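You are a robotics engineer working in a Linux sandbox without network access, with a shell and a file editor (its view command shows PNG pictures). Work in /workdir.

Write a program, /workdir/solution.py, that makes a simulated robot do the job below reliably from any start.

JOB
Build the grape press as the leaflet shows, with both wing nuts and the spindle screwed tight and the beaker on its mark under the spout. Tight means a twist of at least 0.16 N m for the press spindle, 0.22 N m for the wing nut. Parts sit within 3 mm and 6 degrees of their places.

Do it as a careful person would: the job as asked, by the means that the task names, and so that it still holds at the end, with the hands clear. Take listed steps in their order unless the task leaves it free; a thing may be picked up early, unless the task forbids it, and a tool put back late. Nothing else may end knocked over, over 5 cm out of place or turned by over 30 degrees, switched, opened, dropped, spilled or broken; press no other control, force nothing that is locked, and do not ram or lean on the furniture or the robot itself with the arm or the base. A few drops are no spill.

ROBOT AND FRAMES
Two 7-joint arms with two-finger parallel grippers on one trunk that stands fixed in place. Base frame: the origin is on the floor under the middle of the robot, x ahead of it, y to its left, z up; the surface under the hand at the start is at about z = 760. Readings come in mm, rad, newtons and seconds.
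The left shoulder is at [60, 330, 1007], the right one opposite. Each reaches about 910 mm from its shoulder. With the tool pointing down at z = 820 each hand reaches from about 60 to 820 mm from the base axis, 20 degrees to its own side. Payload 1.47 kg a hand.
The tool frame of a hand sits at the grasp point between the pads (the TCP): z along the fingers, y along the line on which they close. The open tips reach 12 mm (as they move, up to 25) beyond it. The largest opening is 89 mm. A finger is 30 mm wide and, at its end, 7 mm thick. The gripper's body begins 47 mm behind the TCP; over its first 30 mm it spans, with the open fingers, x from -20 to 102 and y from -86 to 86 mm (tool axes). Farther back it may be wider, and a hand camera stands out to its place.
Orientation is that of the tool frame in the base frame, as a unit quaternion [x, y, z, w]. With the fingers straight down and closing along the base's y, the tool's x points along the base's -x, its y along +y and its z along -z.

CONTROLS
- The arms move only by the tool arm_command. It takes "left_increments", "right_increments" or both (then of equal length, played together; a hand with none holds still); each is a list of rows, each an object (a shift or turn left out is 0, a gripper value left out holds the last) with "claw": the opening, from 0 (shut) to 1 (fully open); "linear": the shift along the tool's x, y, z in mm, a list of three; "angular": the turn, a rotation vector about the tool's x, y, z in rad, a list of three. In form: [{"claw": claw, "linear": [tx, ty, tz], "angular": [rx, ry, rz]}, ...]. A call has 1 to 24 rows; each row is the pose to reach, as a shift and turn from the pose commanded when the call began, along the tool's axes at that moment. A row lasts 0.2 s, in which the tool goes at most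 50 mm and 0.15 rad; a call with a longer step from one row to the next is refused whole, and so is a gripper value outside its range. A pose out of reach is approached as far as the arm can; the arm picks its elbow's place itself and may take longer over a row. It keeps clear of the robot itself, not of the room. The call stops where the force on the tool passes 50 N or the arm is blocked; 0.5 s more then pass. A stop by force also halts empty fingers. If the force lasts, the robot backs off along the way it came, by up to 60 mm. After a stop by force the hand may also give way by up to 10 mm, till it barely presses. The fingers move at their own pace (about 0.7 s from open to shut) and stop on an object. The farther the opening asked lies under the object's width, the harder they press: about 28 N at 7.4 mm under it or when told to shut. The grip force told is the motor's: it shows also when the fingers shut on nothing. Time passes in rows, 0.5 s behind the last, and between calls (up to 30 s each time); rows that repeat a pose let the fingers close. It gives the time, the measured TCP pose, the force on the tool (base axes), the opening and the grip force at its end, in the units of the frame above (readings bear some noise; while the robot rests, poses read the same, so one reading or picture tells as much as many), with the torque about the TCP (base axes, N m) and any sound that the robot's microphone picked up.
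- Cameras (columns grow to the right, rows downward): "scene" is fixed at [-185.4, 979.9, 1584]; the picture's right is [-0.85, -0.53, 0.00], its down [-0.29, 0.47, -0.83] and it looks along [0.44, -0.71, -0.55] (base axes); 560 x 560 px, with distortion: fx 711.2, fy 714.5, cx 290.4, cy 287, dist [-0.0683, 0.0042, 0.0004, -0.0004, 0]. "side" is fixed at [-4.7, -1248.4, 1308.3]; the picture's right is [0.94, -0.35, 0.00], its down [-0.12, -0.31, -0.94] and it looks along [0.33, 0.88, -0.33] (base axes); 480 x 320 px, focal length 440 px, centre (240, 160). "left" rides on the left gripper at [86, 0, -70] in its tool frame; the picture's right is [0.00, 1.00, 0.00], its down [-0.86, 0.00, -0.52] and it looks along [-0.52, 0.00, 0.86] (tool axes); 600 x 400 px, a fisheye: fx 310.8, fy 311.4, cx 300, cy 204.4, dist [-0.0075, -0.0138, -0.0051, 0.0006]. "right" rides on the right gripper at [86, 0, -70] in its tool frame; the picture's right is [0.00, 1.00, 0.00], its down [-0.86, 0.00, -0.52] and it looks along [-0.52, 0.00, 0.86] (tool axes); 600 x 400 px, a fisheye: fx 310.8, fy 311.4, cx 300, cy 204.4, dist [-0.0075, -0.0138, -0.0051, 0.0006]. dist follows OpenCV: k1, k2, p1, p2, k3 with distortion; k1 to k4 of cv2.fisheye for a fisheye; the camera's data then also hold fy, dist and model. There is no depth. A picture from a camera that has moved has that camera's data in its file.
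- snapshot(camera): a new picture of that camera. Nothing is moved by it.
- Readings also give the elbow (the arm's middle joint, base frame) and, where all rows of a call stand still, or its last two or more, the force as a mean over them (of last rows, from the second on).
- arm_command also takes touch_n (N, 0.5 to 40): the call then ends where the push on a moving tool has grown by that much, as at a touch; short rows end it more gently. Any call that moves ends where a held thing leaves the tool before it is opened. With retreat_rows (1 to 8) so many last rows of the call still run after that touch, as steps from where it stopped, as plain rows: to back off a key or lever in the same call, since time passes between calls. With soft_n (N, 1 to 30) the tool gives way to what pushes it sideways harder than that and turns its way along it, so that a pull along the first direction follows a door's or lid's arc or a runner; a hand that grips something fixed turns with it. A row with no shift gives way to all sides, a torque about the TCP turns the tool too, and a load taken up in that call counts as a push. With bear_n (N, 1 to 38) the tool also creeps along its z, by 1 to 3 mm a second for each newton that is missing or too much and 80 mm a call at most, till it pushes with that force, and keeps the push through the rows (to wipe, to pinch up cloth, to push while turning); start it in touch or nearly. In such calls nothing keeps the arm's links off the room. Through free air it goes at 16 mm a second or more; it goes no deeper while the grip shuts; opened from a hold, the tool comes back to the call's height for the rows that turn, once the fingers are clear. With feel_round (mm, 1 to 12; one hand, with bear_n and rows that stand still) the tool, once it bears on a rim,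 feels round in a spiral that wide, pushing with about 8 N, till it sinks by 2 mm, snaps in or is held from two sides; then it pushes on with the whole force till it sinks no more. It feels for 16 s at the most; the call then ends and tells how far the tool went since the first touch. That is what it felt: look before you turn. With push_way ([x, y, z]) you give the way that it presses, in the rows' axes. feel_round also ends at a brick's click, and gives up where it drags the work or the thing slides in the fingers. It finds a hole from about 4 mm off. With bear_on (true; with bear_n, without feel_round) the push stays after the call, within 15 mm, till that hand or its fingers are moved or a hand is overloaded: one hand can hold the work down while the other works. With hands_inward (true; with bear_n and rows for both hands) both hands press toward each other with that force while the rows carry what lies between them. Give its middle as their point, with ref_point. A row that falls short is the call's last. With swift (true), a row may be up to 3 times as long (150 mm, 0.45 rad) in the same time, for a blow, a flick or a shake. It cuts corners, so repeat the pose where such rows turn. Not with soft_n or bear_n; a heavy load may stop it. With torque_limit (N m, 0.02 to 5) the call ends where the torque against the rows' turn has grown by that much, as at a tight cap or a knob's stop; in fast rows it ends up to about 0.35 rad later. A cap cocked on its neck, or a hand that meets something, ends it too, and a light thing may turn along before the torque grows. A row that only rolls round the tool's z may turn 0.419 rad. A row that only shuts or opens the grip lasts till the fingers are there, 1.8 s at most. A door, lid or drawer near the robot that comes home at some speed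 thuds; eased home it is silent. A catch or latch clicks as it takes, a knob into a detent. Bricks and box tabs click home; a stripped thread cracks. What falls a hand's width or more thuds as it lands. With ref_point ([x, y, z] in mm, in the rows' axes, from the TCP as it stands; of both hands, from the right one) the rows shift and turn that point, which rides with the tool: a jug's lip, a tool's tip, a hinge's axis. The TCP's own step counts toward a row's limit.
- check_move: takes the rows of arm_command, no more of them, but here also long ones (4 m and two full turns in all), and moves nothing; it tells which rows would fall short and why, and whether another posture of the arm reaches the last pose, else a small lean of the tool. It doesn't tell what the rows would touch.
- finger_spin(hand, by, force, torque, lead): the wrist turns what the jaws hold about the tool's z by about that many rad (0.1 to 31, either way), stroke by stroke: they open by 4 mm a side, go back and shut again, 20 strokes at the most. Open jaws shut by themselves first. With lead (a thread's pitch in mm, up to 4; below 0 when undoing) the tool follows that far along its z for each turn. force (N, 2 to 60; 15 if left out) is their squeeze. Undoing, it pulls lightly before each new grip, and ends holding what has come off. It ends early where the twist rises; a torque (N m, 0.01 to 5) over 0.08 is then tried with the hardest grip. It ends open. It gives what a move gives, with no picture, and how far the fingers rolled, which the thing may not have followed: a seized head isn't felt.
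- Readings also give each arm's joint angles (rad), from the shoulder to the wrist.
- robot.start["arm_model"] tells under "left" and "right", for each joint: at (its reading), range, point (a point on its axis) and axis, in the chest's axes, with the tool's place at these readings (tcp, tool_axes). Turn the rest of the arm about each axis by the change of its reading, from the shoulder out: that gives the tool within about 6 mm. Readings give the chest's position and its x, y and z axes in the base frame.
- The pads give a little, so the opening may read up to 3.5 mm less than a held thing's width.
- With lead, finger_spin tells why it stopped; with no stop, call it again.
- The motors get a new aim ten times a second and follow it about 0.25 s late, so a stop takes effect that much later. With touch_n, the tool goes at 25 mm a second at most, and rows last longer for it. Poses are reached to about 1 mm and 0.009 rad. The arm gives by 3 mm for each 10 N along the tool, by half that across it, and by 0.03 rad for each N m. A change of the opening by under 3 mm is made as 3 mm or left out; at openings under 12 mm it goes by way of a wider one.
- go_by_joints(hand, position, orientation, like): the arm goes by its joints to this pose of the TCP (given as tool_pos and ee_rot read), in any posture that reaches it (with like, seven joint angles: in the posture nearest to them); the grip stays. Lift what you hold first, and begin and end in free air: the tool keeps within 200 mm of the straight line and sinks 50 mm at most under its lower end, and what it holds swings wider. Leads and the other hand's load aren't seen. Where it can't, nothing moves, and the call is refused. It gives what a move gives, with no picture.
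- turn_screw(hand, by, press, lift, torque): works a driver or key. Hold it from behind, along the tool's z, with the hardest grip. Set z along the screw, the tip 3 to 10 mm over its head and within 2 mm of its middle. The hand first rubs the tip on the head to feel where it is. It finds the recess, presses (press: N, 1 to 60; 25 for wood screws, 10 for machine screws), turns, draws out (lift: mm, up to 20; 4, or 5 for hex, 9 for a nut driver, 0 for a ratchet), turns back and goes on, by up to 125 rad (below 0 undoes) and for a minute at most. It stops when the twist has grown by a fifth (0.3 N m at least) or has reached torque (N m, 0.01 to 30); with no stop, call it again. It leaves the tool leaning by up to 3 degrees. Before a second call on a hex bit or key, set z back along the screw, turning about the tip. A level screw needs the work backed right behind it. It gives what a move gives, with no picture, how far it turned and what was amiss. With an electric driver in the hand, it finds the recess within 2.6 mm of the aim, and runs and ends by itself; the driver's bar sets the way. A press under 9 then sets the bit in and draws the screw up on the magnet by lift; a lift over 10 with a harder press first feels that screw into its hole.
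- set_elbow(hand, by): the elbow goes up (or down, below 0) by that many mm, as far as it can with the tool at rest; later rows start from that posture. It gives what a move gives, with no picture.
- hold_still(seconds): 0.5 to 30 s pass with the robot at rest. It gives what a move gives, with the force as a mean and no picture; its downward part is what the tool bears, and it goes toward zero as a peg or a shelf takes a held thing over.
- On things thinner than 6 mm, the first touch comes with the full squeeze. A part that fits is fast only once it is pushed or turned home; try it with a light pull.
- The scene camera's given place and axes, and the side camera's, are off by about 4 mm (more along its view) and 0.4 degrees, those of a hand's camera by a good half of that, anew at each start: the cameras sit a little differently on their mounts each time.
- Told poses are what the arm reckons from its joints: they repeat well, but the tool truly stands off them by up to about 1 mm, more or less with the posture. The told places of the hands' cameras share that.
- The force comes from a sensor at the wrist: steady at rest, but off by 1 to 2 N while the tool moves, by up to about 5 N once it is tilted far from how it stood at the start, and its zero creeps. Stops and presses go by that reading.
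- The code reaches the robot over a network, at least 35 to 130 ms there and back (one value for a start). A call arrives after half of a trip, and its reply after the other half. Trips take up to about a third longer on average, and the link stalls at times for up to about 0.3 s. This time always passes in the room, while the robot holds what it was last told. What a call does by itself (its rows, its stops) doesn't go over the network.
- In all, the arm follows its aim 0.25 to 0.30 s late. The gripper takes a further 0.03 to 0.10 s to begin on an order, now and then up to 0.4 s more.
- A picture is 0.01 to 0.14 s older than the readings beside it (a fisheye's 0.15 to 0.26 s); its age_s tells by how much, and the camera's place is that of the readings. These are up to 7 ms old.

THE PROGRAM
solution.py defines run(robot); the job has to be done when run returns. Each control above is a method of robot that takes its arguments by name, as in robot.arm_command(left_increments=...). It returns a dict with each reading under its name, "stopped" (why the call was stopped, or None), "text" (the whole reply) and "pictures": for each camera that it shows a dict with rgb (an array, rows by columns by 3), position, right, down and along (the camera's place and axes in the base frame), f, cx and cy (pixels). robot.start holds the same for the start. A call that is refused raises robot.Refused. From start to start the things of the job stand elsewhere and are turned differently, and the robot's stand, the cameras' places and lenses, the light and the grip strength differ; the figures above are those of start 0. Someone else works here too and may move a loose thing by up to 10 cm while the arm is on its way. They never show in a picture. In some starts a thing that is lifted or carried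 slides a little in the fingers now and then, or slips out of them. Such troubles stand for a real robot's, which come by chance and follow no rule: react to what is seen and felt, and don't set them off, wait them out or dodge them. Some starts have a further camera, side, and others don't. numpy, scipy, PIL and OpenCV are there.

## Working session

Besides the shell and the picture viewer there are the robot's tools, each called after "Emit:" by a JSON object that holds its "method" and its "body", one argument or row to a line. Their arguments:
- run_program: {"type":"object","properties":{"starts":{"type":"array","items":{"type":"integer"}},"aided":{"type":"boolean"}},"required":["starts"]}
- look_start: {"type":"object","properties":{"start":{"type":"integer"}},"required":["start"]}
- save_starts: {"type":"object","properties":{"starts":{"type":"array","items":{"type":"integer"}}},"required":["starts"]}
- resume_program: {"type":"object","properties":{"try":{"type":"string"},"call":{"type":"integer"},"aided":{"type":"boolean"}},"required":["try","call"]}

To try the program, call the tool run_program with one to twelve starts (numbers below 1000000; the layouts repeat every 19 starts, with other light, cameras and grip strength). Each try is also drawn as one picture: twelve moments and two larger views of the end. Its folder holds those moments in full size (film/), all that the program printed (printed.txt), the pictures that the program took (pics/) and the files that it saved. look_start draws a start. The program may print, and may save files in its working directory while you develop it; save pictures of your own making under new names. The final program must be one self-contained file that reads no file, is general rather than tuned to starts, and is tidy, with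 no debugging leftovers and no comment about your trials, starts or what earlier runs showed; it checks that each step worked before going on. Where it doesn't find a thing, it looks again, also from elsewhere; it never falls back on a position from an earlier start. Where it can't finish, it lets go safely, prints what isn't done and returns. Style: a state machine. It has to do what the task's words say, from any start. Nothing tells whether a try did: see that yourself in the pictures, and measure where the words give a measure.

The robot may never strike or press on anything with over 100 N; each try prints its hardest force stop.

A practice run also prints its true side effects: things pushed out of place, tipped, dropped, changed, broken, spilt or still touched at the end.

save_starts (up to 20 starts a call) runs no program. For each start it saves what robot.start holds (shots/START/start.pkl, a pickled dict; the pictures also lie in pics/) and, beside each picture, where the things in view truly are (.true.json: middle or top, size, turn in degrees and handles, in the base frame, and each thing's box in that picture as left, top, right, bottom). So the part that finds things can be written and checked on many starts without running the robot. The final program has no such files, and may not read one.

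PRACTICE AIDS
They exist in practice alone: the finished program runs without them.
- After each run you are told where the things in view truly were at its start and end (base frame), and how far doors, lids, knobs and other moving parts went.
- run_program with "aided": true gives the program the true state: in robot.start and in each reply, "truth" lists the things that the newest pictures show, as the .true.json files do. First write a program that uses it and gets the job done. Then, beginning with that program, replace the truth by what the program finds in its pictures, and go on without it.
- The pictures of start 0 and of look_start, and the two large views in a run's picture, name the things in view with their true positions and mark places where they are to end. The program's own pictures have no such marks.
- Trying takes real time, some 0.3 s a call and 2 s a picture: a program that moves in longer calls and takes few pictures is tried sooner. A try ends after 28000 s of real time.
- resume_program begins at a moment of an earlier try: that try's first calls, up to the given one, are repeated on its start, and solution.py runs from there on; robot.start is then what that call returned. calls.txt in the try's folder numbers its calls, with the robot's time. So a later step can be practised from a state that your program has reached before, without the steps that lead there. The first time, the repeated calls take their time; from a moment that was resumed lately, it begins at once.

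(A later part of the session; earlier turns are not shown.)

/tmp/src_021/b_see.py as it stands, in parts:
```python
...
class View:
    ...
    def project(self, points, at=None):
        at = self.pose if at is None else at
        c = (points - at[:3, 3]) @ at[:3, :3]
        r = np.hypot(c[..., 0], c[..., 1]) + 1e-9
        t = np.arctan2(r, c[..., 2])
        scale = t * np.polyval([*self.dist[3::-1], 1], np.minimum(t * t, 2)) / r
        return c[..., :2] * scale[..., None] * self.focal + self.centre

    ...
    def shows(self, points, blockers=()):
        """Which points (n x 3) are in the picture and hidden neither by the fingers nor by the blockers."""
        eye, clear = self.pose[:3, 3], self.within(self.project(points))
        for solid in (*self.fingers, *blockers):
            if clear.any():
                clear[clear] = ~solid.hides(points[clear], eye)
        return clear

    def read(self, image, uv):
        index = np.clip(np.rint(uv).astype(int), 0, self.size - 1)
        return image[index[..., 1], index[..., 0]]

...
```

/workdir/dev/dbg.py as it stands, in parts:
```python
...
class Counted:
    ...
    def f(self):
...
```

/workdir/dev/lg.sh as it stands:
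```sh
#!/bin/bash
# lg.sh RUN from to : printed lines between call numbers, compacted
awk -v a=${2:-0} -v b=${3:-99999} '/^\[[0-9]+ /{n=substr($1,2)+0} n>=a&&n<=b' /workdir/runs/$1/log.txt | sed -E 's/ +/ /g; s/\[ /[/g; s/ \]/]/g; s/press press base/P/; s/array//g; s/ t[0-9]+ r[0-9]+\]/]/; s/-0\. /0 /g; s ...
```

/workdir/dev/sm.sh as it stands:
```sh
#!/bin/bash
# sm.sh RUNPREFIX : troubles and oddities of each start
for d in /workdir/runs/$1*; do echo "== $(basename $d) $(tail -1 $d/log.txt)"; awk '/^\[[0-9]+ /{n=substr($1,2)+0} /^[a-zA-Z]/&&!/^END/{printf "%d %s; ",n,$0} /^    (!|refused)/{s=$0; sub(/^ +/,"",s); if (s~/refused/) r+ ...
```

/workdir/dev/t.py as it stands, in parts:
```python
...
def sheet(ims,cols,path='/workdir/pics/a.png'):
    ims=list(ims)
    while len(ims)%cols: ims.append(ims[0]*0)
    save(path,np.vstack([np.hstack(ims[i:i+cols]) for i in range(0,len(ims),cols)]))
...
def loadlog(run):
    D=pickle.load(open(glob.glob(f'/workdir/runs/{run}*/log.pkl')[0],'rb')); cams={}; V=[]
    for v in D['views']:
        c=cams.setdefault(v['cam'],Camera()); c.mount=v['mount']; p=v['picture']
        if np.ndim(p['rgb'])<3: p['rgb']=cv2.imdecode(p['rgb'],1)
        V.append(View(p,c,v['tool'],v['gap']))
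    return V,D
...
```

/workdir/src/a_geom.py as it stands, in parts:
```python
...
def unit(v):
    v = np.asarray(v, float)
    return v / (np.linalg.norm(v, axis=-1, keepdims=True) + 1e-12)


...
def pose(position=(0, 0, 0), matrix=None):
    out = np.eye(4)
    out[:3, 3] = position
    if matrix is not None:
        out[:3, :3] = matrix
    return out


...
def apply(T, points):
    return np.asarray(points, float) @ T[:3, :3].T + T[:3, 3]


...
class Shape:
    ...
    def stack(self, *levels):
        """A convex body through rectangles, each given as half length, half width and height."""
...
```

Emit:
{"method": "run_program", "body": {
  "starts": [31,32,33,34,35,36,37,43,45,46,48,58],
  "aided": true
}}

```text
start 31: the program ran to its end; ended at 1475 s after 879 calls; force stops 0; side effects: none; picture: runs/023_start31/film.png
truly, at the start (base frame, mm): grape press base middle [480.0, -205.0, 862.0], turned -92.0 degrees; oak stave middle [378.0, 174.0, 808.0], turned -90.0 degrees; oak stave middle [378.0, 122.0, 808.0], turned -90.0 degrees; oak stave middle [378.0, 70.0, 808.0], turned -90.0 degrees; oak stave middle [378.0, 18.0, 808.0], turned -90.0 degrees; oak stave middle [378.0, -34.0, 808.0], turned -90.0 degrees; oak stave middle [433.0, 174.0, 808.0], turned -90.0 degrees; oak stave middle [433.0, 122.0, 808.0], turned -90.0 degrees; oak stave middle [433.0, 70.0, 808.0], turned -90.0 degrees; oak stave middle [433.0, 18.0, 808.0], turned -90.0 degrees; oak stave middle [433.0, -34.0, 808.0], turned -90.0 degrees; pressing plunger middle [593.0, 112.0, 808.0], turned -15.0 degrees; press yoke middle [493.0, 70.0, 779.0], turned -90.0 degrees; lower hoop middle [425.0, -472.0, 778.0], turned -90.0 degrees; top ring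 middle [581.0, -472.0, 779.0], turned -90.0 degrees; juice beaker middle [533.0, -659.0, 784.0], turned -6.0 degrees
truly, at the end (base frame, mm): grape press base middle [480.0, -205.0, 862.0], turned -91.0 degrees; oak stave middle [455.0, -204.0, 856.0], turned 89.0 degrees; oak stave middle [467.0, -172.0, 856.0], turned -127.0 degrees; oak stave middle [495.0, -152.0, 856.0], turned 17.0 degrees; oak stave middle [529.0, -153.0, 856.0], turned -19.0 degrees; oak stave middle [557.0, -174.0, 856.0], turned -56.0 degrees; oak stave middle [465.0, -238.0, 856.0], turned 125.0 degrees; oak stave middle [492.0, -258.0, 856.0], turned 161.0 degrees; oak stave middle [527.0, -259.0, 856.0], turned 17.0 degrees; oak stave middle [555.0, -239.0, 856.0], turned 53.0 degrees; oak stave middle [566.0, -207.0, 856.0], turned -92.0 degrees; pressing plunger middle [512.0, -206.0, 872.0], turned -28.0 degrees; press yoke middle [511.0, -206.0, 941.0], turned -91.0 degrees; lower hoop middle [511.0, -206.0, 842.0], turned -1.0 degrees; top ring middle [511.0, -207.0, 887.0], turned 177.0 degrees; juice beaker middle [393.0, -203.0, 790.0], turned 49.0 degrees
876:The grape press is built. | 879:TRUE staves(10) 1.1; beaker 0.4,-0.3,0.0; hoop 0.5,-0.3,0.0 -90d; plunger 1.5,-0.3,0.0; ring 0.5,-1.3,-0.5 88d; yoke 0.5,-0.3,0.0 | 879:END calls 879 t1475 real 1577 cpu 140 left 0

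start 32: the program ran to its end; ended at 1257 s after 756 calls; force stops 0; side effects: none; picture: runs/023_start32/film.png
truly, at the start (base frame, mm): grape press base middle [423.0, -120.0, 862.0], turned -90.0 degrees; oak stave middle [278.0, 274.0, 808.0], turned -90.0 degrees; oak stave middle [278.0, 222.0, 808.0], turned -90.0 degrees; oak stave middle [278.0, 170.0, 808.0], turned -90.0 degrees; oak stave middle [278.0, 118.0, 808.0], turned -90.0 degrees; oak stave middle [278.0, 66.0, 808.0], turned -90.0 degrees; oak stave middle [333.0, 274.0, 808.0], turned -90.0 degrees; oak stave middle [333.0, 222.0, 808.0], turned -90.0 degrees; oak stave middle [333.0, 170.0, 808.0], turned -90.0 degrees; oak stave middle [333.0, 118.0, 808.0], turned -90.0 degrees; oak stave middle [333.0, 66.0, 808.0], turned -90.0 degrees; pressing plunger middle [493.0, 240.0, 808.0], turned -90.0 degrees; press yoke middle [393.0, 170.0, 779.0], turned -90.0 degrees; lower hoop middle [325.0, -372.0, 778.0], turned -90.0 degrees; top ring middle [481.0, -372.0, 779.0], turned -90.0 degrees; juice beaker middle [488.0, -511.0, 790.0], turned -90.0 degrees
truly, at the end (base frame, mm): grape press base middle [424.0, -120.0, 862.0], turned -90.0 degrees; oak stave middle [398.0, -119.0, 856.0], turned 90.0 degrees; oak stave middle [409.0, -86.0, 856.0], turned 53.0 degrees; oak stave middle [437.0, -66.0, 856.0], turned 18.0 degrees; oak stave middle [471.0, -67.0, 856.0], turned -18.0 degrees; oak stave middle [499.0, -87.0, 856.0], turned -55.0 degrees; oak stave middle [409.0, -153.0, 856.0], turned 126.0 degrees; oak stave middle [436.0, -173.0, 856.0], turned 162.0 degrees; oak stave middle [471.0, -173.0, 856.0], turned 17.0 degrees; oak stave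 middle [499.0, -153.0, 856.0], turned 54.0 degrees; oak stave middle [510.0, -119.0, 856.0], turned -90.0 degrees; pressing plunger middle [453.0, -119.0, 872.0], turned -89.0 degrees; press yoke middle [454.0, -119.0, 941.0], turned -90.0 degrees; lower hoop middle [454.0, -120.0, 842.0], turned 0.0 degrees; top ring middle [453.0, -119.0, 887.0], turned 179.0 degrees; juice beaker middle [336.0, -119.0, 790.0], turned -149.0 degrees
753:The grape press is built. | 756:TRUE staves(10) 1.1; beaker 0.1,0.1,0.0; hoop 0.1,-0.2,0.0 -90d; plunger -0.9,0.8,0.0; ring -0.9,0.8,-0.5 89d; yoke 0.1,0.8,0.0 | 756:END calls 756 t1257 real 1270 cpu 82 left 0

start 33: the program ran to its end; ended at 1272 s after 763 calls; force stops 0; side effects: none; picture: runs/023_start33/film.png
truly, at the start (base frame, mm): grape press base middle [416.0, -80.0, 862.0], turned -87.0 degrees; oak stave middle [278.0, 324.0, 808.0], turned -90.0 degrees; oak stave middle [278.0, 272.0, 808.0], turned -90.0 degrees; oak stave middle [278.0, 220.0, 808.0], turned -90.0 degrees; oak stave middle [278.0, 168.0, 808.0], turned -90.0 degrees; oak stave middle [278.0, 116.0, 808.0], turned -90.0 degrees; oak stave middle [333.0, 324.0, 808.0], turned -90.0 degrees; oak stave middle [333.0, 272.0, 808.0], turned -90.0 degrees; oak stave middle [333.0, 220.0, 808.0], turned -90.0 degrees; oak stave middle [333.0, 168.0, 808.0], turned -90.0 degrees; oak stave middle [333.0, 116.0, 808.0], turned -90.0 degrees; pressing plunger middle [491.0, 323.0, 808.0], turned -143.0 degrees; press yoke middle [393.0, 220.0, 779.0], turned -90.0 degrees; lower hoop middle [325.0, -322.0, 778.0], turned -90.0 degrees; top ring middle [481.0, -322.0, 779.0], turned -90.0 degrees; juice beaker middle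 [430.0, -510.0, 784.0], turned -171.0 degrees
truly, at the end (base frame, mm): grape press base middle [417.0, -80.0, 862.0], turned -87.0 degrees; oak stave middle [391.0, -82.0, 856.0], turned -87.0 degrees; oak stave middle [400.0, -48.0, 856.0], turned 56.0 degrees; oak stave middle [426.0, -27.0, 856.0], turned -159.0 degrees; oak stave middle [461.0, -25.0, 856.0], turned -16.0 degrees; oak stave middle [490.0, -44.0, 856.0], turned -51.0 degrees; oak stave middle [403.0, -114.0, 856.0], turned 129.0 degrees; oak stave middle [432.0, -133.0, 856.0], turned 165.0 degrees; oak stave middle [467.0, -131.0, 856.0], turned 21.0 degrees; oak stave middle [493.0, -110.0, 856.0], turned 57.0 degrees; oak stave middle [503.0, -76.0, 856.0], turned -88.0 degrees; pressing plunger middle [446.0, -79.0, 872.0], turned -135.0 degrees; press yoke middle [447.0, -79.0, 941.0], turned -87.0 degrees; lower hoop middle [447.0, -80.0, 842.0], turned -177.0 degrees; top ring middle [447.0, -80.0, 887.0], turned -178.0 degrees; juice beaker middle [329.0, -84.0, 790.0], turned -102.0 degrees
760:The grape press is built. | 763:TRUE staves(10) 1.0; beaker 0.2,0.6,0.0; hoop 0.2,-1.2,0.0 -90d; plunger -0.7,-0.1,0.0; ring 0.2,-1.2,-0.5 89d; yoke 0.3,-0.2,0.0 | 763:END calls 763 t1272 real 1320 cpu 84 left 0

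start 34: the program ran to its end; ended at 1281 s after 742 calls; force stops 0; side effects: none; picture: runs/023_start34/film.png
truly, at the start (base frame, mm): grape press base middle [523.0, -123.0, 862.0], turned -82.0 degrees; oak stave middle [378.0, 274.0, 808.0], turned -90.0 degrees; oak stave middle [378.0, 222.0, 808.0], turned -90.0 degrees; oak stave middle [378.0, 170.0, 808.0], turned -90.0 degrees; oak stave middle [378.0, 118.0, 808.0], turned -90.0 degrees; oak stave middle [378.0, 66.0, 808.0], turned -90.0 degrees; oak stave middle [433.0, 274.0, 808.0], turned -90.0 degrees; oak stave middle [433.0, 222.0, 808.0], turned -90.0 degrees; oak stave middle [433.0, 170.0, 808.0], turned -90.0 degrees; oak stave middle [433.0, 118.0, 808.0], turned -90.0 degrees; oak stave middle [433.0, 66.0, 808.0], turned -90.0 degrees; pressing plunger middle [597.0, 271.0, 808.0], turned -94.0 degrees; press yoke middle [493.0, 170.0, 779.0], turned -90.0 degrees; lower hoop middle [425.0, -372.0, 778.0], turned -90.0 degrees; top ring middle [581.0, -372.0, 779.0], turned -90.0 degrees; juice beaker middle [539.0, -563.0, 783.0], turned 99.0 degrees
truly, at the end (base frame, mm): grape press base middle [523.0, -123.0, 862.0], turned -82.0 degrees; oak stave middle [498.0, -126.0, 856.0], turned 98.0 degrees; oak stave middle [504.0, -92.0, 856.0], turned -118.0 degrees; oak stave middle [529.0, -68.0, 856.0], turned 26.0 degrees; oak stave middle [563.0, -63.0, 856.0], turned -10.0 degrees; oak stave middle [592.0, -80.0, 856.0], turned -46.0 degrees; oak stave middle [512.0, -157.0, 856.0], turned 134.0 degrees; oak stave middle [543.0, -173.0, 856.0], turned 170.0 degrees; oak stave middle [578.0, -169.0, 856.0], turned 26.0 degrees; oak stave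 middle [602.0, -144.0, 856.0], turned 62.0 degrees; oak stave middle [608.0, -110.0, 856.0], turned -82.0 degrees; pressing plunger middle [553.0, -119.0, 872.0], turned -93.0 degrees; press yoke middle [553.0, -119.0, 941.0], turned -82.0 degrees; lower hoop middle [554.0, -118.0, 842.0], turned 8.0 degrees; top ring middle [554.0, -120.0, 887.0], turned 7.0 degrees; juice beaker middle [437.0, -135.0, 790.0], turned 156.0 degrees
739:The grape press is built. | 742:TRUE staves(10) 1.4; beaker 1.0,-0.8,0.0; hoop 1.2,0.3,0.0 -90d; plunger 0.1,-0.6,0.0; ring 0.9,-1.7,-0.5 89d; yoke 0.1,-0.6,0.0 | 742:END calls 742 t1281 real 1318 cpu 76 left 0

start 35: the program ran to its end; ended at 1298 s after 759 calls; force stops 0; side effects: none; picture: runs/023_start35/film.png
truly, at the start (base frame, mm): grape press base middle [418.0, -24.0, 862.0], turned -87.0 degrees; oak stave middle [274.0, 366.0, 808.0], turned -88.0 degrees; oak stave middle [276.0, 314.0, 808.0], turned -88.0 degrees; oak stave middle [278.0, 262.0, 808.0], turned -88.0 degrees; oak stave middle [280.0, 210.0, 808.0], turned -88.0 degrees; oak stave middle [282.0, 158.0, 808.0], turned -88.0 degrees; oak stave middle [329.0, 368.0, 808.0], turned -88.0 degrees; oak stave middle [331.0, 316.0, 808.0], turned -88.0 degrees; oak stave middle [333.0, 264.0, 808.0], turned -88.0 degrees; oak stave middle [335.0, 212.0, 808.0], turned -88.0 degrees; oak stave middle [337.0, 160.0, 808.0], turned -88.0 degrees; pressing plunger middle [495.0, 370.0, 808.0], turned 89.0 degrees; press yoke middle [393.0, 267.0, 779.0], turned -88.0 degrees; lower hoop middle [325.0, -272.0, 778.0], turned -90.0 degrees; top ring middle [481.0, -272.0, 779.0], turned -90.0 degrees; juice beaker middle [497.0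, -469.0, 778.0], turned -42.0 degrees
truly, at the end (base frame, mm): grape press base middle [418.0, -24.0, 862.0], turned -87.0 degrees; oak stave middle [393.0, -26.0, 856.0], turned 93.0 degrees; oak stave middle [402.0, 8.0, 856.0], turned -123.0 degrees; oak stave middle [428.0, 29.0, 856.0], turned -159.0 degrees; oak stave middle [463.0, 32.0, 856.0], turned 165.0 degrees; oak stave middle [492.0, 12.0, 856.0], turned -52.0 degrees; oak stave middle [405.0, -57.0, 856.0], turned 129.0 degrees; oak stave middle [434.0, -77.0, 856.0], turned 165.0 degrees; oak stave middle [469.0, -75.0, 856.0], turned 21.0 degrees; oak stave middle [495.0, -53.0, 856.0], turned 56.0 degrees; oak stave middle [504.0, -20.0, 856.0], turned -87.0 degrees; pressing plunger middle [449.0, -23.0, 872.0], turned 92.0 degrees; press yoke middle [448.0, -23.0, 941.0], turned -87.0 degrees; lower hoop middle [449.0, -23.0, 842.0], turned -177.0 degrees; top ring middle [450.0, -24.0, 887.0], turned -178.0 degrees; juice beaker middle [331.0, -28.0, 790.0], turned 171.0 degrees
756:The grape press is built. | 759:TRUE staves(10) 1.1; beaker 0.6,0.0,0.0; hoop 0.7,-0.4,0.0 -90d; plunger 0.7,-0.4,0.0; ring 1.6,-1.4,-0.5 89d; yoke -0.3,-0.3,0.0 | 759:END calls 759 t1297 real 1359 cpu 84 left 0

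start 36: the program ran to its end; ended at 894 s after 567 calls; force stops 0; side effects: none; picture: runs/023_start36/film.png
truly, at the start (base frame, mm): grape press base middle [562.0, -112.0, 862.0], turned -90.0 degrees; oak stave middle [428.0, 274.0, 808.0], turned -90.0 degrees; oak stave middle [428.0, 222.0, 808.0], turned -90.0 degrees; oak stave middle [428.0, 170.0, 808.0], turned -90.0 degrees; oak stave middle [428.0, 118.0, 808.0], turned -90.0 degrees; oak stave middle [428.0, 66.0, 808.0], turned -90.0 degrees; oak stave middle [483.0, 274.0, 808.0], turned -90.0 degrees; oak stave middle [483.0, 222.0, 808.0], turned -90.0 degrees; oak stave middle [483.0, 170.0, 808.0], turned -90.0 degrees; oak stave middle [483.0, 118.0, 808.0], turned -90.0 degrees; oak stave middle [483.0, 66.0, 808.0], turned -90.0 degrees; pressing plunger middle [643.0, 240.0, 808.0], turned -90.0 degrees; press yoke middle [543.0, 170.0, 779.0], turned -90.0 degrees; lower hoop middle [459.0, -352.0, 778.0], turned 75.0 degrees; top ring middle [631.0, -372.0, 779.0], turned -90.0 degrees; juice beaker middle [621.0, -525.0, 790.0], turned 58.0 degrees
truly, at the end (base frame, mm): grape press base middle [562.0, -112.0, 862.0], turned -90.0 degrees; oak stave middle [536.0, -113.0, 856.0], turned 90.0 degrees; oak stave middle [547.0, -79.0, 856.0], turned -126.0 degrees; oak stave middle [575.0, -59.0, 856.0], turned 18.0 degrees; oak stave middle [610.0, -59.0, 856.0], turned -18.0 degrees; oak stave middle [638.0, -79.0, 856.0], turned -54.0 degrees; oak stave middle [547.0, -145.0, 856.0], turned 126.0 degrees; oak stave middle [575.0, -166.0, 856.0], turned 162.0 degrees; oak stave middle [609.0, -166.0, 856.0], turned 18.0 degrees; oak stave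 middle [637.0, -145.0, 856.0], turned 54.0 degrees; oak stave middle [648.0, -111.0, 856.0], turned -90.0 degrees; pressing plunger middle [643.0, 240.0, 808.0], turned -90.0 degrees; press yoke middle [543.0, 170.0, 779.0], turned -90.0 degrees; lower hoop middle [460.0, -351.0, 778.0], turned 76.0 degrees; top ring middle [600.0, -373.0, 779.0], turned -90.0 degrees; juice beaker middle [621.0, -525.0, 790.0], turned 58.0 degrees
564:Not done: | 567:TRUE staves(10) 1.2; beaker 146.9,-412.9,0.0; hoop -132.1,-238.9,-64.0 -14d; plunger 50.9,352.1,-64.0; ring 7.9,-260.9,-108.5 0d; yoke -49.1,282.1,-162.0 | 567:END calls 567 t894 real 770 cpu 92 left 8

start 37: the program ran to its end; ended at 1402 s after 791 calls; force stops 0; side effects: none; picture: runs/023_start37/film.png
truly, at the start (base frame, mm): grape press base middle [460.0, -238.0, 862.0], turned -91.0 degrees; oak stave middle [325.0, 173.0, 808.0], turned -90.0 degrees; oak stave middle [325.0, 121.0, 808.0], turned -90.0 degrees; oak stave middle [324.0, 69.0, 808.0], turned -90.0 degrees; oak stave middle [324.0, 17.0, 808.0], turned -90.0 degrees; oak stave middle [324.0, -35.0, 808.0], turned -90.0 degrees; oak stave middle [380.0, 173.0, 808.0], turned -90.0 degrees; oak stave middle [380.0, 121.0, 808.0], turned -90.0 degrees; oak stave middle [379.0, 69.0, 808.0], turned -90.0 degrees; oak stave middle [379.0, 17.0, 808.0], turned -90.0 degrees; oak stave middle [379.0, -35.0, 808.0], turned -90.0 degrees; pressing plunger middle [540.0, 138.0, 808.0], turned -90.0 degrees; press yoke middle [439.0, 68.0, 779.0], turned -90.0 degrees; lower hoop middle [375.0, -472.0, 778.0], turned -90.0 degrees; top ring middle [531.0, -472.0, 779.0], turned -90.0 degrees; juice beaker middle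 [497.0, -663.0, 783.0], turned -14.0 degrees
truly, at the end (base frame, mm): grape press base middle [461.0, -239.0, 862.0], turned -92.0 degrees; oak stave middle [435.0, -238.0, 856.0], turned 88.0 degrees; oak stave middle [447.0, -205.0, 856.0], turned -128.0 degrees; oak stave middle [475.0, -186.0, 856.0], turned 16.0 degrees; oak stave middle [510.0, -187.0, 856.0], turned -19.0 degrees; oak stave middle [537.0, -207.0, 856.0], turned -55.0 degrees; oak stave middle [445.0, -271.0, 856.0], turned 124.0 degrees; oak stave middle [472.0, -292.0, 856.0], turned 160.0 degrees; oak stave middle [507.0, -293.0, 856.0], turned 16.0 degrees; oak stave middle [535.0, -273.0, 856.0], turned 52.0 degrees; oak stave middle [547.0, -241.0, 856.0], turned -91.0 degrees; pressing plunger middle [490.0, -239.0, 872.0], turned -33.0 degrees; press yoke middle [491.0, -240.0, 941.0], turned -91.0 degrees; lower hoop middle [492.0, -240.0, 842.0], turned 179.0 degrees; top ring middle [492.0, -241.0, 887.0], turned 177.0 degrees; juice beaker middle [373.0, -236.0, 790.0], turned 49.0 degrees
788:The grape press is built. | 791:TRUE staves(10) 0.9; beaker -0.0,0.1,0.0; hoop 1.0,-0.5,0.0 -89d; plunger -1.0,0.5,0.0; ring 1.0,-1.5,-0.5 89d; yoke 0.0,-0.5,0.0 | 791:END calls 791 t1402 real 1425 cpu 109 left 0

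start 43: the program ran to its end; ended at 1395 s after 801 calls; force stops 0; side effects: none; picture: runs/023_start43/film.png
truly, at the start (base frame, mm): grape press base middle [489.0, -132.0, 862.0], turned -92.0 degrees; oak stave middle [382.0, 288.0, 808.0], turned -93.0 degrees; oak stave middle [380.0, 237.0, 808.0], turned -93.0 degrees; oak stave middle [377.0, 185.0, 808.0], turned -93.0 degrees; oak stave middle [375.0, 133.0, 808.0], turned -93.0 degrees; oak stave middle [372.0, 81.0, 808.0], turned -93.0 degrees; oak stave middle [437.0, 286.0, 808.0], turned -93.0 degrees; oak stave middle [435.0, 234.0, 808.0], turned -93.0 degrees; oak stave middle [432.0, 182.0, 808.0], turned -93.0 degrees; oak stave middle [429.0, 130.0, 808.0], turned -93.0 degrees; oak stave middle [427.0, 78.0, 808.0], turned -93.0 degrees; pressing plunger middle [593.0, 257.0, 808.0], turned 98.0 degrees; press yoke middle [492.0, 179.0, 779.0], turned -93.0 degrees; lower hoop middle [426.0, -381.0, 778.0], turned -89.0 degrees; top ring middle [582.0, -378.0, 779.0], turned -89.0 degrees; juice beaker middle [551.0, -563.0, 785.0], turned -28.0 degrees
truly, at the end (base frame, mm): grape press base middle [489.0, -132.0, 862.0], turned -92.0 degrees; oak stave middle [463.0, -131.0, 856.0], turned 88.0 degrees; oak stave middle [475.0, -98.0, 856.0], turned -128.0 degrees; oak stave middle [503.0, -79.0, 856.0], turned 17.0 degrees; oak stave middle [539.0, -80.0, 856.0], turned -20.0 degrees; oak stave middle [566.0, -102.0, 856.0], turned -56.0 degrees; oak stave middle [473.0, -164.0, 856.0], turned 124.0 degrees; oak stave middle [501.0, -186.0, 856.0], turned 160.0 degrees; oak stave middle [534.0, -187.0, 856.0], turned 16.0 degrees; oak stave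 middle [563.0, -167.0, 856.0], turned 52.0 degrees; oak stave middle [576.0, -135.0, 856.0], turned -92.0 degrees; pressing plunger middle [519.0, -133.0, 872.0], turned 90.0 degrees; press yoke middle [520.0, -133.0, 941.0], turned 88.0 degrees; lower hoop middle [520.0, -132.0, 842.0], turned -2.0 degrees; top ring middle [521.0, -132.0, 887.0], turned 179.0 degrees; juice beaker middle [402.0, -128.0, 790.0], turned 54.0 degrees
798:The grape press is built. | 801:TRUE staves(10) 0.9; beaker 0.7,1.2,0.0; hoop 0.8,0.9,0.0 -90d; plunger -0.2,-0.1,0.0; ring 1.8,1.0,-0.5 -89d; yoke 0.8,-0.1,0.0 | 801:END calls 801 t1394 real 1390 cpu 115 left 0

start 45: the program ran to its end; ended at 1577 s after 815 calls; force stops 0; side effects: none; picture: runs/023_start45/film.png
truly, at the start (base frame, mm): grape press base middle [450.0, -28.0, 862.0], turned -87.0 degrees; oak stave middle [328.0, 374.0, 808.0], turned -90.0 degrees; oak stave middle [328.0, 322.0, 808.0], turned -90.0 degrees; oak stave middle [328.0, 270.0, 808.0], turned -90.0 degrees; oak stave middle [328.0, 218.0, 808.0], turned -90.0 degrees; oak stave middle [328.0, 166.0, 808.0], turned -90.0 degrees; oak stave middle [383.0, 374.0, 808.0], turned -90.0 degrees; oak stave middle [383.0, 322.0, 808.0], turned -90.0 degrees; oak stave middle [383.0, 270.0, 808.0], turned -90.0 degrees; oak stave middle [383.0, 218.0, 808.0], turned -90.0 degrees; oak stave middle [383.0, 166.0, 808.0], turned -90.0 degrees; pressing plunger middle [543.0, 340.0, 808.0], turned -90.0 degrees; press yoke middle [443.0, 270.0, 779.0], turned -90.0 degrees; lower hoop middle [375.0, -272.0, 778.0], turned -90.0 degrees; top ring middle [531.0, -272.0, 779.0], turned -90.0 degrees; juice beaker middle [537.0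, -428.0, 790.0], turned 22.0 degrees
truly, at the end (base frame, mm): grape press base middle [450.0, -28.0, 862.0], turned -87.0 degrees; oak stave middle [425.0, -30.0, 856.0], turned 93.0 degrees; oak stave middle [433.0, 4.0, 856.0], turned -123.0 degrees; oak stave middle [459.0, 25.0, 856.0], turned 21.0 degrees; oak stave middle [494.0, 28.0, 856.0], turned -15.0 degrees; oak stave middle [523.0, 10.0, 856.0], turned -51.0 degrees; oak stave middle [437.0, -62.0, 856.0], turned -51.0 degrees; oak stave middle [466.0, -81.0, 856.0], turned 165.0 degrees; oak stave middle [500.0, -79.0, 856.0], turned -159.0 degrees; oak stave middle [527.0, -56.0, 856.0], turned 57.0 degrees; oak stave middle [536.0, -23.0, 856.0], turned -87.0 degrees; pressing plunger middle [481.0, -27.0, 872.0], turned -86.0 degrees; press yoke middle [481.0, -27.0, 941.0], turned -87.0 degrees; lower hoop middle [481.0, -26.0, 842.0], turned -177.0 degrees; top ring middle [482.0, -27.0, 887.0], turned -177.0 degrees; juice beaker middle [483.0, -402.0, 790.0], turned 21.0 degrees
812:Not done: | 815:TRUE staves(10) 1.4; beaker 101.8,-375.2,0.0; hoop 1.0,0.4,0.0 -90d; plunger 1.0,-0.6,0.0; ring 2.0,-0.7,-0.5 -90d; yoke 1.0,-0.6,0.0 | 815:END calls 815 t1577 real 1873 cpu 629 left 3

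start 46: the program ran to its end; ended at 1361 s after 797 calls; force stops 0; side effects: none; picture: runs/023_start46/film.png
truly, at the start (base frame, mm): grape press base middle [513.0, -178.0, 862.0], turned -94.0 degrees; oak stave middle [378.0, 224.0, 808.0], turned -90.0 degrees; oak stave middle [378.0, 172.0, 808.0], turned -90.0 degrees; oak stave middle [378.0, 120.0, 808.0], turned -90.0 degrees; oak stave middle [378.0, 68.0, 808.0], turned -90.0 degrees; oak stave middle [378.0, 16.0, 808.0], turned -90.0 degrees; oak stave middle [433.0, 224.0, 808.0], turned -90.0 degrees; oak stave middle [433.0, 172.0, 808.0], turned -90.0 degrees; oak stave middle [433.0, 120.0, 808.0], turned -90.0 degrees; oak stave middle [433.0, 68.0, 808.0], turned -90.0 degrees; oak stave middle [433.0, 16.0, 808.0], turned -90.0 degrees; pressing plunger middle [593.0, 190.0, 808.0], turned -90.0 degrees; press yoke middle [493.0, 120.0, 779.0], turned -90.0 degrees; lower hoop middle [425.0, -422.0, 778.0], turned -90.0 degrees; top ring middle [581.0, -422.0, 779.0], turned -90.0 degrees; juice beaker middle [588.0, -561.0, 790.0], turned -90.0 degrees
truly, at the end (base frame, mm): grape press base middle [513.0, -178.0, 862.0], turned -94.0 degrees; oak stave middle [487.0, -176.0, 856.0], turned 85.0 degrees; oak stave middle [501.0, -144.0, 856.0], turned -130.0 degrees; oak stave middle [529.0, -126.0, 856.0], turned 14.0 degrees; oak stave middle [564.0, -128.0, 856.0], turned -22.0 degrees; oak stave middle [590.0, -150.0, 856.0], turned -58.0 degrees; oak stave middle [496.0, -210.0, 856.0], turned 122.0 degrees; oak stave middle [522.0, -232.0, 856.0], turned 158.0 degrees; oak stave middle [556.0, -234.0, 856.0], turned 14.0 degrees; oak stave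 middle [585.0, -216.0, 856.0], turned 50.0 degrees; oak stave middle [599.0, -184.0, 856.0], turned -95.0 degrees; pressing plunger middle [544.0, -180.0, 872.0], turned 39.0 degrees; press yoke middle [543.0, -180.0, 941.0], turned -94.0 degrees; lower hoop middle [543.0, -180.0, 842.0], turned -4.0 degrees; top ring middle [544.0, -181.0, 887.0], turned 175.0 degrees; juice beaker middle [426.0, -171.0, 790.0], turned 145.0 degrees
794:The grape press is built. | 797:TRUE staves(10) 0.9; beaker 0.7,0.4,0.0; hoop 0.1,0.1,0.0 -90d; plunger 1.1,0.2,0.0; ring 1.2,-0.8,-0.5 89d; yoke 0.1,0.1,0.0 | 797:END calls 797 t1361 real 1368 cpu 90 left 0

start 48: the program ran to its end; ended at 1431 s after 832 calls; force stops 0; side effects: none; picture: runs/023_start48/film.png
truly, at the start (base frame, mm): grape press base middle [446.0, -164.0, 862.0], turned -89.0 degrees; oak stave middle [327.0, 223.0, 808.0], turned -90.0 degrees; oak stave middle [327.0, 171.0, 808.0], turned -90.0 degrees; oak stave middle [328.0, 119.0, 808.0], turned -90.0 degrees; oak stave middle [328.0, 67.0, 808.0], turned -90.0 degrees; oak stave middle [328.0, 15.0, 808.0], turned -90.0 degrees; oak stave middle [382.0, 223.0, 808.0], turned -90.0 degrees; oak stave middle [382.0, 171.0, 808.0], turned -90.0 degrees; oak stave middle [383.0, 119.0, 808.0], turned -90.0 degrees; oak stave middle [383.0, 67.0, 808.0], turned -90.0 degrees; oak stave middle [383.0, 15.0, 808.0], turned -90.0 degrees; pressing plunger middle [557.0, 172.0, 808.0], turned 147.0 degrees; press yoke middle [443.0, 119.0, 779.0], turned -90.0 degrees; lower hoop middle [374.0, -425.0, 778.0], turned -89.0 degrees; top ring middle [530.0, -421.0, 779.0], turned -89.0 degrees; juice beaker middle [476.0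, -549.0, 790.0], turned -3.0 degrees
truly, at the end (base frame, mm): grape press base middle [446.0, -164.0, 862.0], turned -89.0 degrees; oak stave middle [420.0, -164.0, 856.0], turned 91.0 degrees; oak stave middle [431.0, -132.0, 856.0], turned -125.0 degrees; oak stave middle [458.0, -111.0, 856.0], turned 19.0 degrees; oak stave middle [493.0, -110.0, 856.0], turned -17.0 degrees; oak stave middle [521.0, -130.0, 856.0], turned -53.0 degrees; oak stave middle [432.0, -197.0, 856.0], turned 127.0 degrees; oak stave middle [460.0, -217.0, 856.0], turned 163.0 degrees; oak stave middle [494.0, -216.0, 856.0], turned 19.0 degrees; oak stave middle [521.0, -196.0, 856.0], turned 55.0 degrees; oak stave middle [532.0, -162.0, 856.0], turned -89.0 degrees; pressing plunger middle [476.0, -165.0, 872.0], turned 146.0 degrees; press yoke middle [476.0, -165.0, 941.0], turned -89.0 degrees; lower hoop middle [477.0, -164.0, 842.0], turned -179.0 degrees; top ring middle [477.0, -165.0, 887.0], turned 180.0 degrees; juice beaker middle [358.0, -165.0, 790.0], turned -67.0 degrees
829:The grape press is built. | 832:TRUE staves(10) 1.1; beaker -0.1,-0.1,0.0; hoop 0.9,-0.5,0.0 -90d; plunger -0.1,-1.4,0.0; ring 0.9,-1.5,-0.5 89d; yoke -0.1,-1.4,0.0 | 832:END calls 832 t1431 real 1472 cpu 148 left 0

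start 58: the program ran to its end; ended at 1368 s after 803 calls; force stops 0; side effects: none; picture: runs/023_start58/film.png
truly, at the start (base frame, mm): grape press base middle [466.0, -128.0, 862.0], turned -87.0 degrees; oak stave middle [330.0, 260.0, 808.0], turned -89.0 degrees; oak stave middle [331.0, 208.0, 808.0], turned -89.0 degrees; oak stave middle [332.0, 156.0, 808.0], turned -89.0 degrees; oak stave middle [333.0, 104.0, 808.0], turned -89.0 degrees; oak stave middle [334.0, 52.0, 808.0], turned -89.0 degrees; oak stave middle [385.0, 261.0, 808.0], turned -89.0 degrees; oak stave middle [386.0, 209.0, 808.0], turned -89.0 degrees; oak stave middle [387.0, 157.0, 808.0], turned -89.0 degrees; oak stave middle [388.0, 105.0, 808.0], turned -89.0 degrees; oak stave middle [389.0, 53.0, 808.0], turned -89.0 degrees; pressing plunger middle [567.0, 266.0, 808.0], turned 101.0 degrees; press yoke middle [447.0, 158.0, 779.0], turned -89.0 degrees; lower hoop middle [375.0, -372.0, 778.0], turned -90.0 degrees; top ring middle [531.0, -372.0, 779.0], turned -90.0 degrees; juice beaker middle [516.0, -524.0, 790.0], turned 158.0 degrees
truly, at the end (base frame, mm): grape press base middle [467.0, -129.0, 862.0], turned -87.0 degrees; oak stave middle [441.0, -130.0, 856.0], turned 92.0 degrees; oak stave middle [451.0, -97.0, 856.0], turned -123.0 degrees; oak stave middle [477.0, -75.0, 856.0], turned 21.0 degrees; oak stave middle [512.0, -73.0, 856.0], turned -16.0 degrees; oak stave middle [541.0, -92.0, 856.0], turned -51.0 degrees; oak stave middle [454.0, -162.0, 856.0], turned 129.0 degrees; oak stave middle [483.0, -181.0, 856.0], turned 165.0 degrees; oak stave middle [517.0, -179.0, 856.0], turned 20.0 degrees; oak stave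 middle [544.0, -158.0, 856.0], turned 57.0 degrees; oak stave middle [553.0, -124.0, 856.0], turned -87.0 degrees; pressing plunger middle [497.0, -128.0, 872.0], turned 99.0 degrees; press yoke middle [498.0, -128.0, 941.0], turned -87.0 degrees; lower hoop middle [498.0, -127.0, 842.0], turned -177.0 degrees; top ring middle [498.0, -128.0, 887.0], turned -178.0 degrees; juice beaker middle [380.0, -132.0, 790.0], turned 64.0 degrees
800:The grape press is built. | 803:TRUE staves(10) 0.9; beaker 0.7,0.6,0.0; hoop 0.8,0.2,0.0 -90d; plunger -0.2,-0.7,0.0; ring 0.8,-0.8,-0.5 89d; yoke 0.8,-0.8,0.0 | 803:END calls 803 t1368 real 1429 cpu 96 left 0
```

```bash
cd /workdir; dev/sm.sh 023 900; ls pics | head -50
```

```text
== 023_start31 END calls 879 t1475 real 1577 cpu 140 left 0
872 The grape press is built.; 872 TRUE staves(10) 1.1; beaker 0.4,-0.3,0.0; hoop 0.5,-0.3,0.0 -90d; plunger 1.5,-0.3,0.0; ring 0.5,-1.3,-0.5 88d; yoke 0.5,-0.3,0.0;  refused:3
== 023_start32 END calls 756 t1257 real 1270 cpu 82 left 0
749 The grape press is built.; 749 TRUE staves(10) 1.1; beaker 0.1,0.1,0.0; hoop 0.1,-0.2,0.0 -90d; plunger -0.9,0.8,0.0; ring -0.9,0.8,-0.5 89d; yoke 0.1,0.8,0.0;  refused:2
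== 023_start33 END calls 763 t1272 real 1320 cpu 84 left 0
509 wing nut, align: it has left the fingers; 757 The grape press is built.; 757 TRUE staves(10) 1.0; beaker 0.2,0.6,0.0; hoop 0.2,-1.2,0.0 -90d; plunger -0.7,-0.1,0.0; ring 0.2,-1.2,-0.5 89d; yoke 0.3,-0.2,0.0;  refused:1
== 023_start34 END calls 742 t1281 real 1318 cpu 76 left 0
736 The grape press is built.; 736 TRUE staves(10) 1.4; beaker 1.0,-0.8,0.0; hoop 1.2,0.3,0.0 -90d; plunger 0.1,-0.6,0.0; ring 0.9,-1.7,-0.5 89d; yoke 0.1,-0.6,0.0;  refused:1
== 023_start35 END calls 759 t1297 real 1359 cpu 84 left 0
634 spindle, approach: it is not where it was; 753 The grape press is built.; 753 TRUE staves(10) 1.1; beaker 0.6,0.0,0.0; hoop 0.7,-0.4,0.0 -90d; plunger 0.7,-0.4,0.0; ring 1.6,-1.4,-0.5 89d; yoke -0.3,-0.3,0.0;  refused:2
== 023_start36 END calls 567 t894 real 770 cpu 92 left 8
313 lower hoop, grasp: the fingers did not take it; 334 lower hoop, grasp: the fingers did not take it; 355 lower hoop, grasp: the fingers did not take it; 387 lower hoop, grasp: the fingers did not take it; 409 lower hoop, grasp: the fingers met something; 429 lower hoop, grasp: the fingers did not take it; 460 lower hoop, grasp: the fingers did not take it; 482 lower hoop, grasp: the fingers did not take it; 504 lower hoop, grasp: the fingers did not take it; 535 lower hoop, grasp: the fingers did not take it; 556 lower hoop, grasp: the fingers did not take it; 562 Not done: lower hoop, top ring, plunger, yoke, wing nut, wing nut, spindle, beaker; 562 TRUE staves(10) 1.2; beaker 146.9,-412.9,0.0; hoop -132.1,-238.9,-64.0 -14d; plunger 50.9,352.1,-64.0; ring 7.9,-260.9,-108.5 0d; yoke -49.1,282.1,-162.0;  refused:3
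== 023_start37 END calls 791 t1402 real 1425 cpu 109 left 0
784 The grape press is built.; 784 TRUE staves(10) 0.9; beaker -0.0,0.1,0.0; hoop 1.0,-0.5,0.0 -89d; plunger -1.0,0.5,0.0; ring 1.0,-1.5,-0.5 89d; yoke 0.0,-0.5,0.0;  refused:5
== 023_start43 END calls 801 t1394 real 1390 cpu 115 left 0
672 spindle, approach: it is not where it was; 795 The grape press is built.; 795 TRUE staves(10) 0.9; beaker 0.7,1.2,0.0; hoop 0.8,0.9,0.0 -90d; plunger -0.2,-0.1,0.0; ring 1.8,1.0,-0.5 -89d; yoke 0.8,-0.1,0.0;  refused:1
== 023_start45 END calls 815 t1577 real 1873 cpu 629 left 3
{! 173 ['stopped in row 3 (right hand): the held thing left the tool; t} 172 stave, transport: the right arm was stopped on its way; 636 wing nut, approach: it is not where it was; {! 676 ['right hand out of reach, approached as far as the arm can: row} {! 696 ['heard: thud', 'stopped in row 8 (right hand): the held thing l} 695 wing nut, transport: the right arm was stopped on its way; 709 wing nut, plan: no grip fits in; 728 wing nut, plan: no grip fits in; 737 wing nut, plan: no grip fits in; 746 wing nut, plan: no grip fits in; 764 wing nut, plan: no grip fits in; 773 wing nut, plan: no grip fits in; 782 wing nut, plan: no grip fits in; 800 wing nut, plan: no grip fits in; 809 wing nut, plan: no grip fits in; 809 Not done: wing nut, spindle, beaker; 809 TRUE staves(10) 1.4; beaker 101.8,-375.2,0.0; hoop 1.0,0.4,0.0 -90d; plunger 1.0,-0.6,0.0; ring 2.0,-0.7,-0.5 -90d; yoke 1.0,-0.6,0.
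== 023_start46 END calls 797 t1361 real 1368 cpu 90 left 0
381 wing nut, approach: it is not where it was; 791 The grape press is built.; 791 TRUE staves(10) 0.9; beaker 0.7,0.4,0.0; hoop 0.1,0.1,0.0 -90d; plunger 1.1,0.2,0.0; ring 1.2,-0.8,-0.5 89d; yoke 0.1,0.1,0.0;  refused:1
== 023_start48 END calls 832 t1431 real 1472 cpu 148 left 0
825 The grape press is built.; 825 TRUE staves(10) 1.1; beaker -0.1,-0.1,0.0; hoop 0.9,-0.5,0.0 -90d; plunger -0.1,-1.4,0.0; ring 0.9,-1.5,-0.5 89d; yoke -0.1,-1.4,0.0;  refused:9
== 023_start58 END calls 803 t1368 real 1429 cpu 96 left 0
797 The grape press is built.; 797 TRUE staves(10) 0.9; beaker 0.7,0.6,0.0; hoop 0.8,0.2,0.0 -90d; plunger -0.2,-0.7,0.0; ring 0.8,-0.8,-0.5 89d; yoke 0.8,-0.8,0.0;  refused:3
a.png
b.png
c.png
m_left_0.png
m_left_18.png
m_left_9.png
m_right_0.png
m_right_18.png
m_right_9.png
m_scene_0.png
m_scene_18.png
m_scene_9.png
```

```bash
cd /workdir; dev/lg.sh 023_start36 305 440 | grep -vE "recover" | cut -c1-420 | head -24; echo; dev/lg.sh 023_start45 628 712 | cut -c1-460
```

```text
[306] seated 
[306] next_step === 10 lower hoop
[306] plan  | right w7 c0.79/0.43 0>0 final [460. -352. 778.]
[306] approach  | rec lower hoop v[50] m0.68 e160 d[-0.5 0.6 -0.4 0 0 0.]
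[313] grasp  | feel free [-0.2 -0.3 -0.3] F[0.3 0.2 0.2] | shut 0.0 F[0.2 0.1 0.2] |lower hoop, grasp: the fingers did not take it
[319] find  | rec lower hoop v[51, 52, 53] m0.75 e1019 d[0.2 -0.8 -1. -0.3 -0.2 3.]
[330] plan  | right w7 c1.01/0.43 0>0 final [459. -352. 776.]
[330] approach  | rec lower hoop v[54] m0.66 e164 d[-0.1 -0.5 0.6 0 0 -0.]
[334] grasp  | feel free [-0.5 -0.2 0.4] F[0.3 0.2 0.2] | shut 0.0 F[0.2 0 0.1] |lower hoop, grasp: the fingers did not take it
[340] find  | rec lower hoop v[55, 56, 57] m0.67 e814 d[0.2 0.4 -0.5 0.4 0.2 -1.8]
[351] plan  | right w7 c1.17/0.43 0>0 final [459. -352. 777.]
[351] approach  | rec lower hoop v[58] m0.60 e90 d[0.4 0.8 0.1 0 0 -0.]
[355] grasp  | feel free [-0.7 -0.7 0.4] F[0.3 0 0.] | feel touch [-0.4 -0.8 2.1] F[0. 0.1 0.6] | shut 0.0 F[0. -0.1 0.1] |lower hoop, grasp: the fingers did not take it
[362] find_press_again  | P v[59, 60, 61] m0.69 e3833 d[0.5 -1.2 0.1 0 0 -0.6]
[374] find  | rec lower hoop v[62, 63, 64] m0.70 e875 d[-0.5 -0.8 -0.2 -0.3 -0.2 -0.7]
[383] plan  | right w7 c1.36/0.59 15>15 PERCH [459. -352. 776.]
[383] approach  | rec lower hoop v[65] m0.69 e182 d[0 -0.3 0.6 0 0 -0.]
[387] grasp  | feel free [0.3 0.7 0.3] F[0.3 -0.2 -0.1] | feel touch [0.1 0.7 1.8] F[0.3 -0.1 0.2] | shut 0.0 F[0.2 -0.2 0.] |lower hoop, grasp: the fingers did not take it
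[394] find  | rec lower hoop v[66, 67, 68] m0.69 e846 d[1.3 1.4 -0.6 0.2 0.4 0.2]
[405] plan  | right w7 c1.50/0.45 0>0 PERCH [460. -351. 776.]
[405] approach  | rec lower hoop v[69] m0.62 e108 d[0.5 0.4 0.4 0 0 0.]
[409] grasp  | feel touch [0.4 0.3 12.3] F[-0.2 -0.3 1.1] |lower hoop, grasp: the fingers met something
[414] find  | rec lower hoop v[70, 71, 72] m0.75 e1009 d[-0.4 -0.5 -0.6 -0.3 -0.4 -0.3]


[636] next_step === 15 wing nut
[636] plan  | right w40 c0.75/0.33 23>15 PERCH [310. -443. 778.]
[636] approach  | rec wing nut v[87] m0.38 e-2 d[-0.3 0.1 -0.1 0 0 -0.] |wing nut, approach: it is not where it was
[642] recover 
[642] find  | rec wing nut v[88, 89, 90] m0.73 e203 d[0.6 0.9 -1.5 -10. -0.9 0.3]
[653] plan  | right w22 c2.02/0.07 36>45 PERCH [311. -442. 777.]
[653] approach  | rec wing nut v[91] m0.77 e68 d[0.5 0.3 0.1 0 0 0.]
[657] grasp  | feel free [0.2 0.3 0.3] F[-0.1 -0.8 0.1] | shut 21.9 F[-0.2 -1. 0.1] | load [0.1 -0.2 -0.3]
[662] transport 
[666] align  | hand wing nut v92 m0.70 d[-0.6 0.3 0.2 -0.2 0.1 0.3]
[668] seat  | feel touch [-1.6 0.2 3.5] F[-2.1 -2.2 0.5] | feel free [0.2 0.1 3.6] F[-3.3 -3.1 4.8]
[673] release 
[675] find  | ! 676 ['right hand out of reach, approached as far as the arm can: row 1 (row 1: the arm would meet the other arm; short by 20.0 mm and 0.0 rad)'] | rec wing nut v[93, 94, 95] m0.57 e109 d[-0.3 -1.3 -0.5 3.4 9.4 1.3] | search wing nut v[93, 94, 95] {'unusual': False} 3.8s [(([383. , 190.4, 791.6]), ([0.01, -1. , -0.07]), -179)]
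[686] plan  | right w40 c1.61/0.03 14>90 final [383. 190. 792.]
[686] approach  | rec wing nut v[96] m0.61 e44 d[0.1 -0.5 -0.2 0 0 -0.]
[690] grasp  | feel free [0. 0.4 0.4] F[0.1 -1.1 -0.2] | shut 40.0 F[-0.1 -1.1 -0.1] | load [0.2 -0.2 -0.2]
[695] transport  | ! 696 ['heard: thud', 'stopped in row 8 (right hand): the held thing left the tool; the commanded pose is now the measured one'] |wing nut, transport: the right arm was stopped on its way
[696] recover 
[698] find  | rec wing nut v[97, 98, 99] m0.13 e-172 d[-1.5 0.5 -3.5 -0.4 -5.4 -1.7] | search wing nut v[97, 98, 99] {'unusual': False} 4.6s [(([358. , 189.7, 778.2]), ([-0.97, 0.23, -0.03]), -104)]
[709] plan  |wing nut, plan: no grip fits in
[709] recover 
[709] find_press_again  | P v[100, 101, 102] m0.62 e2621 d[-1.2 -0.5 -0.3 0 0.1 -0.]
```

```bash
cd /workdir; cat > /tmp/q8.py <<'E'
exec(open('/workdir/dev/t.py').read())
# rectify the leaflet from the best logged views
best_=[]
for s in (31,32,34,37,46,48,58,35):
    V,D=loadlog(f'023_start{s}'); L=[f[4] for f in D['fits'] if f[1]=='leaflet'][0]
    pts=apply(L,[(151*u,y,760+262*u) for u in np.linspace(.05,.95,6) for y in np.linspace(-200,200,9)]); n=L[:3,:3]@unit((-262,0,151))
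    for v in V:
        sh=v.shows(pts); d=pts-v.pose[:3,3]; r=np.linalg.norm(d,axis=1); q=(sh*np.abs(d@n)/r**3).mean()
        if sh.mean()>0.55: best_.append((q,s,v.rgb,v.project(apply(L,np.stack([151*U,Y,760+262*U],-1).reshape(-1,3))).reshape(*U.shape,2).astype(np.float32)) if 'U' in dir() else (0,s,None,None))
        U,Y=np.meshgrid(np.linspace(1,0,640),np.linspace(210,-210,890),indexing='ij')
        best_=sorted(best_,key=lambda b:-b[0])[:2]
sheet([cv2.remap(b[2],b[3],None,cv2.INTER_CUBIC) for b in best_],2)
E
OPENBLAS_NUM_THREADS=1 timeout -s INT 500 python3 /tmp/q8.py; ls runs | head -12; ls runs/00[1-5]*/ | head -40
```

```text
002_start0
003_start0
004_start0
005_start0
006_start1
006_start10
006_start11
006_start12
006_start2
006_start3
006_start4
006_start5
runs/002_start0/:
calls.txt
e1.pkl
film
film.png
pics
printed.txt
solution.py

runs/003_start0/:
calls.txt
film
film.png
pics
printed.txt
solution.py

runs/004_start0/:
calls.txt
e.pkl
film
film.png
pics
printed.txt
solution.py

runs/005_start0/:
calls.txt
e.pkl
film
film.png
pics
printed.txt
solution.py
```

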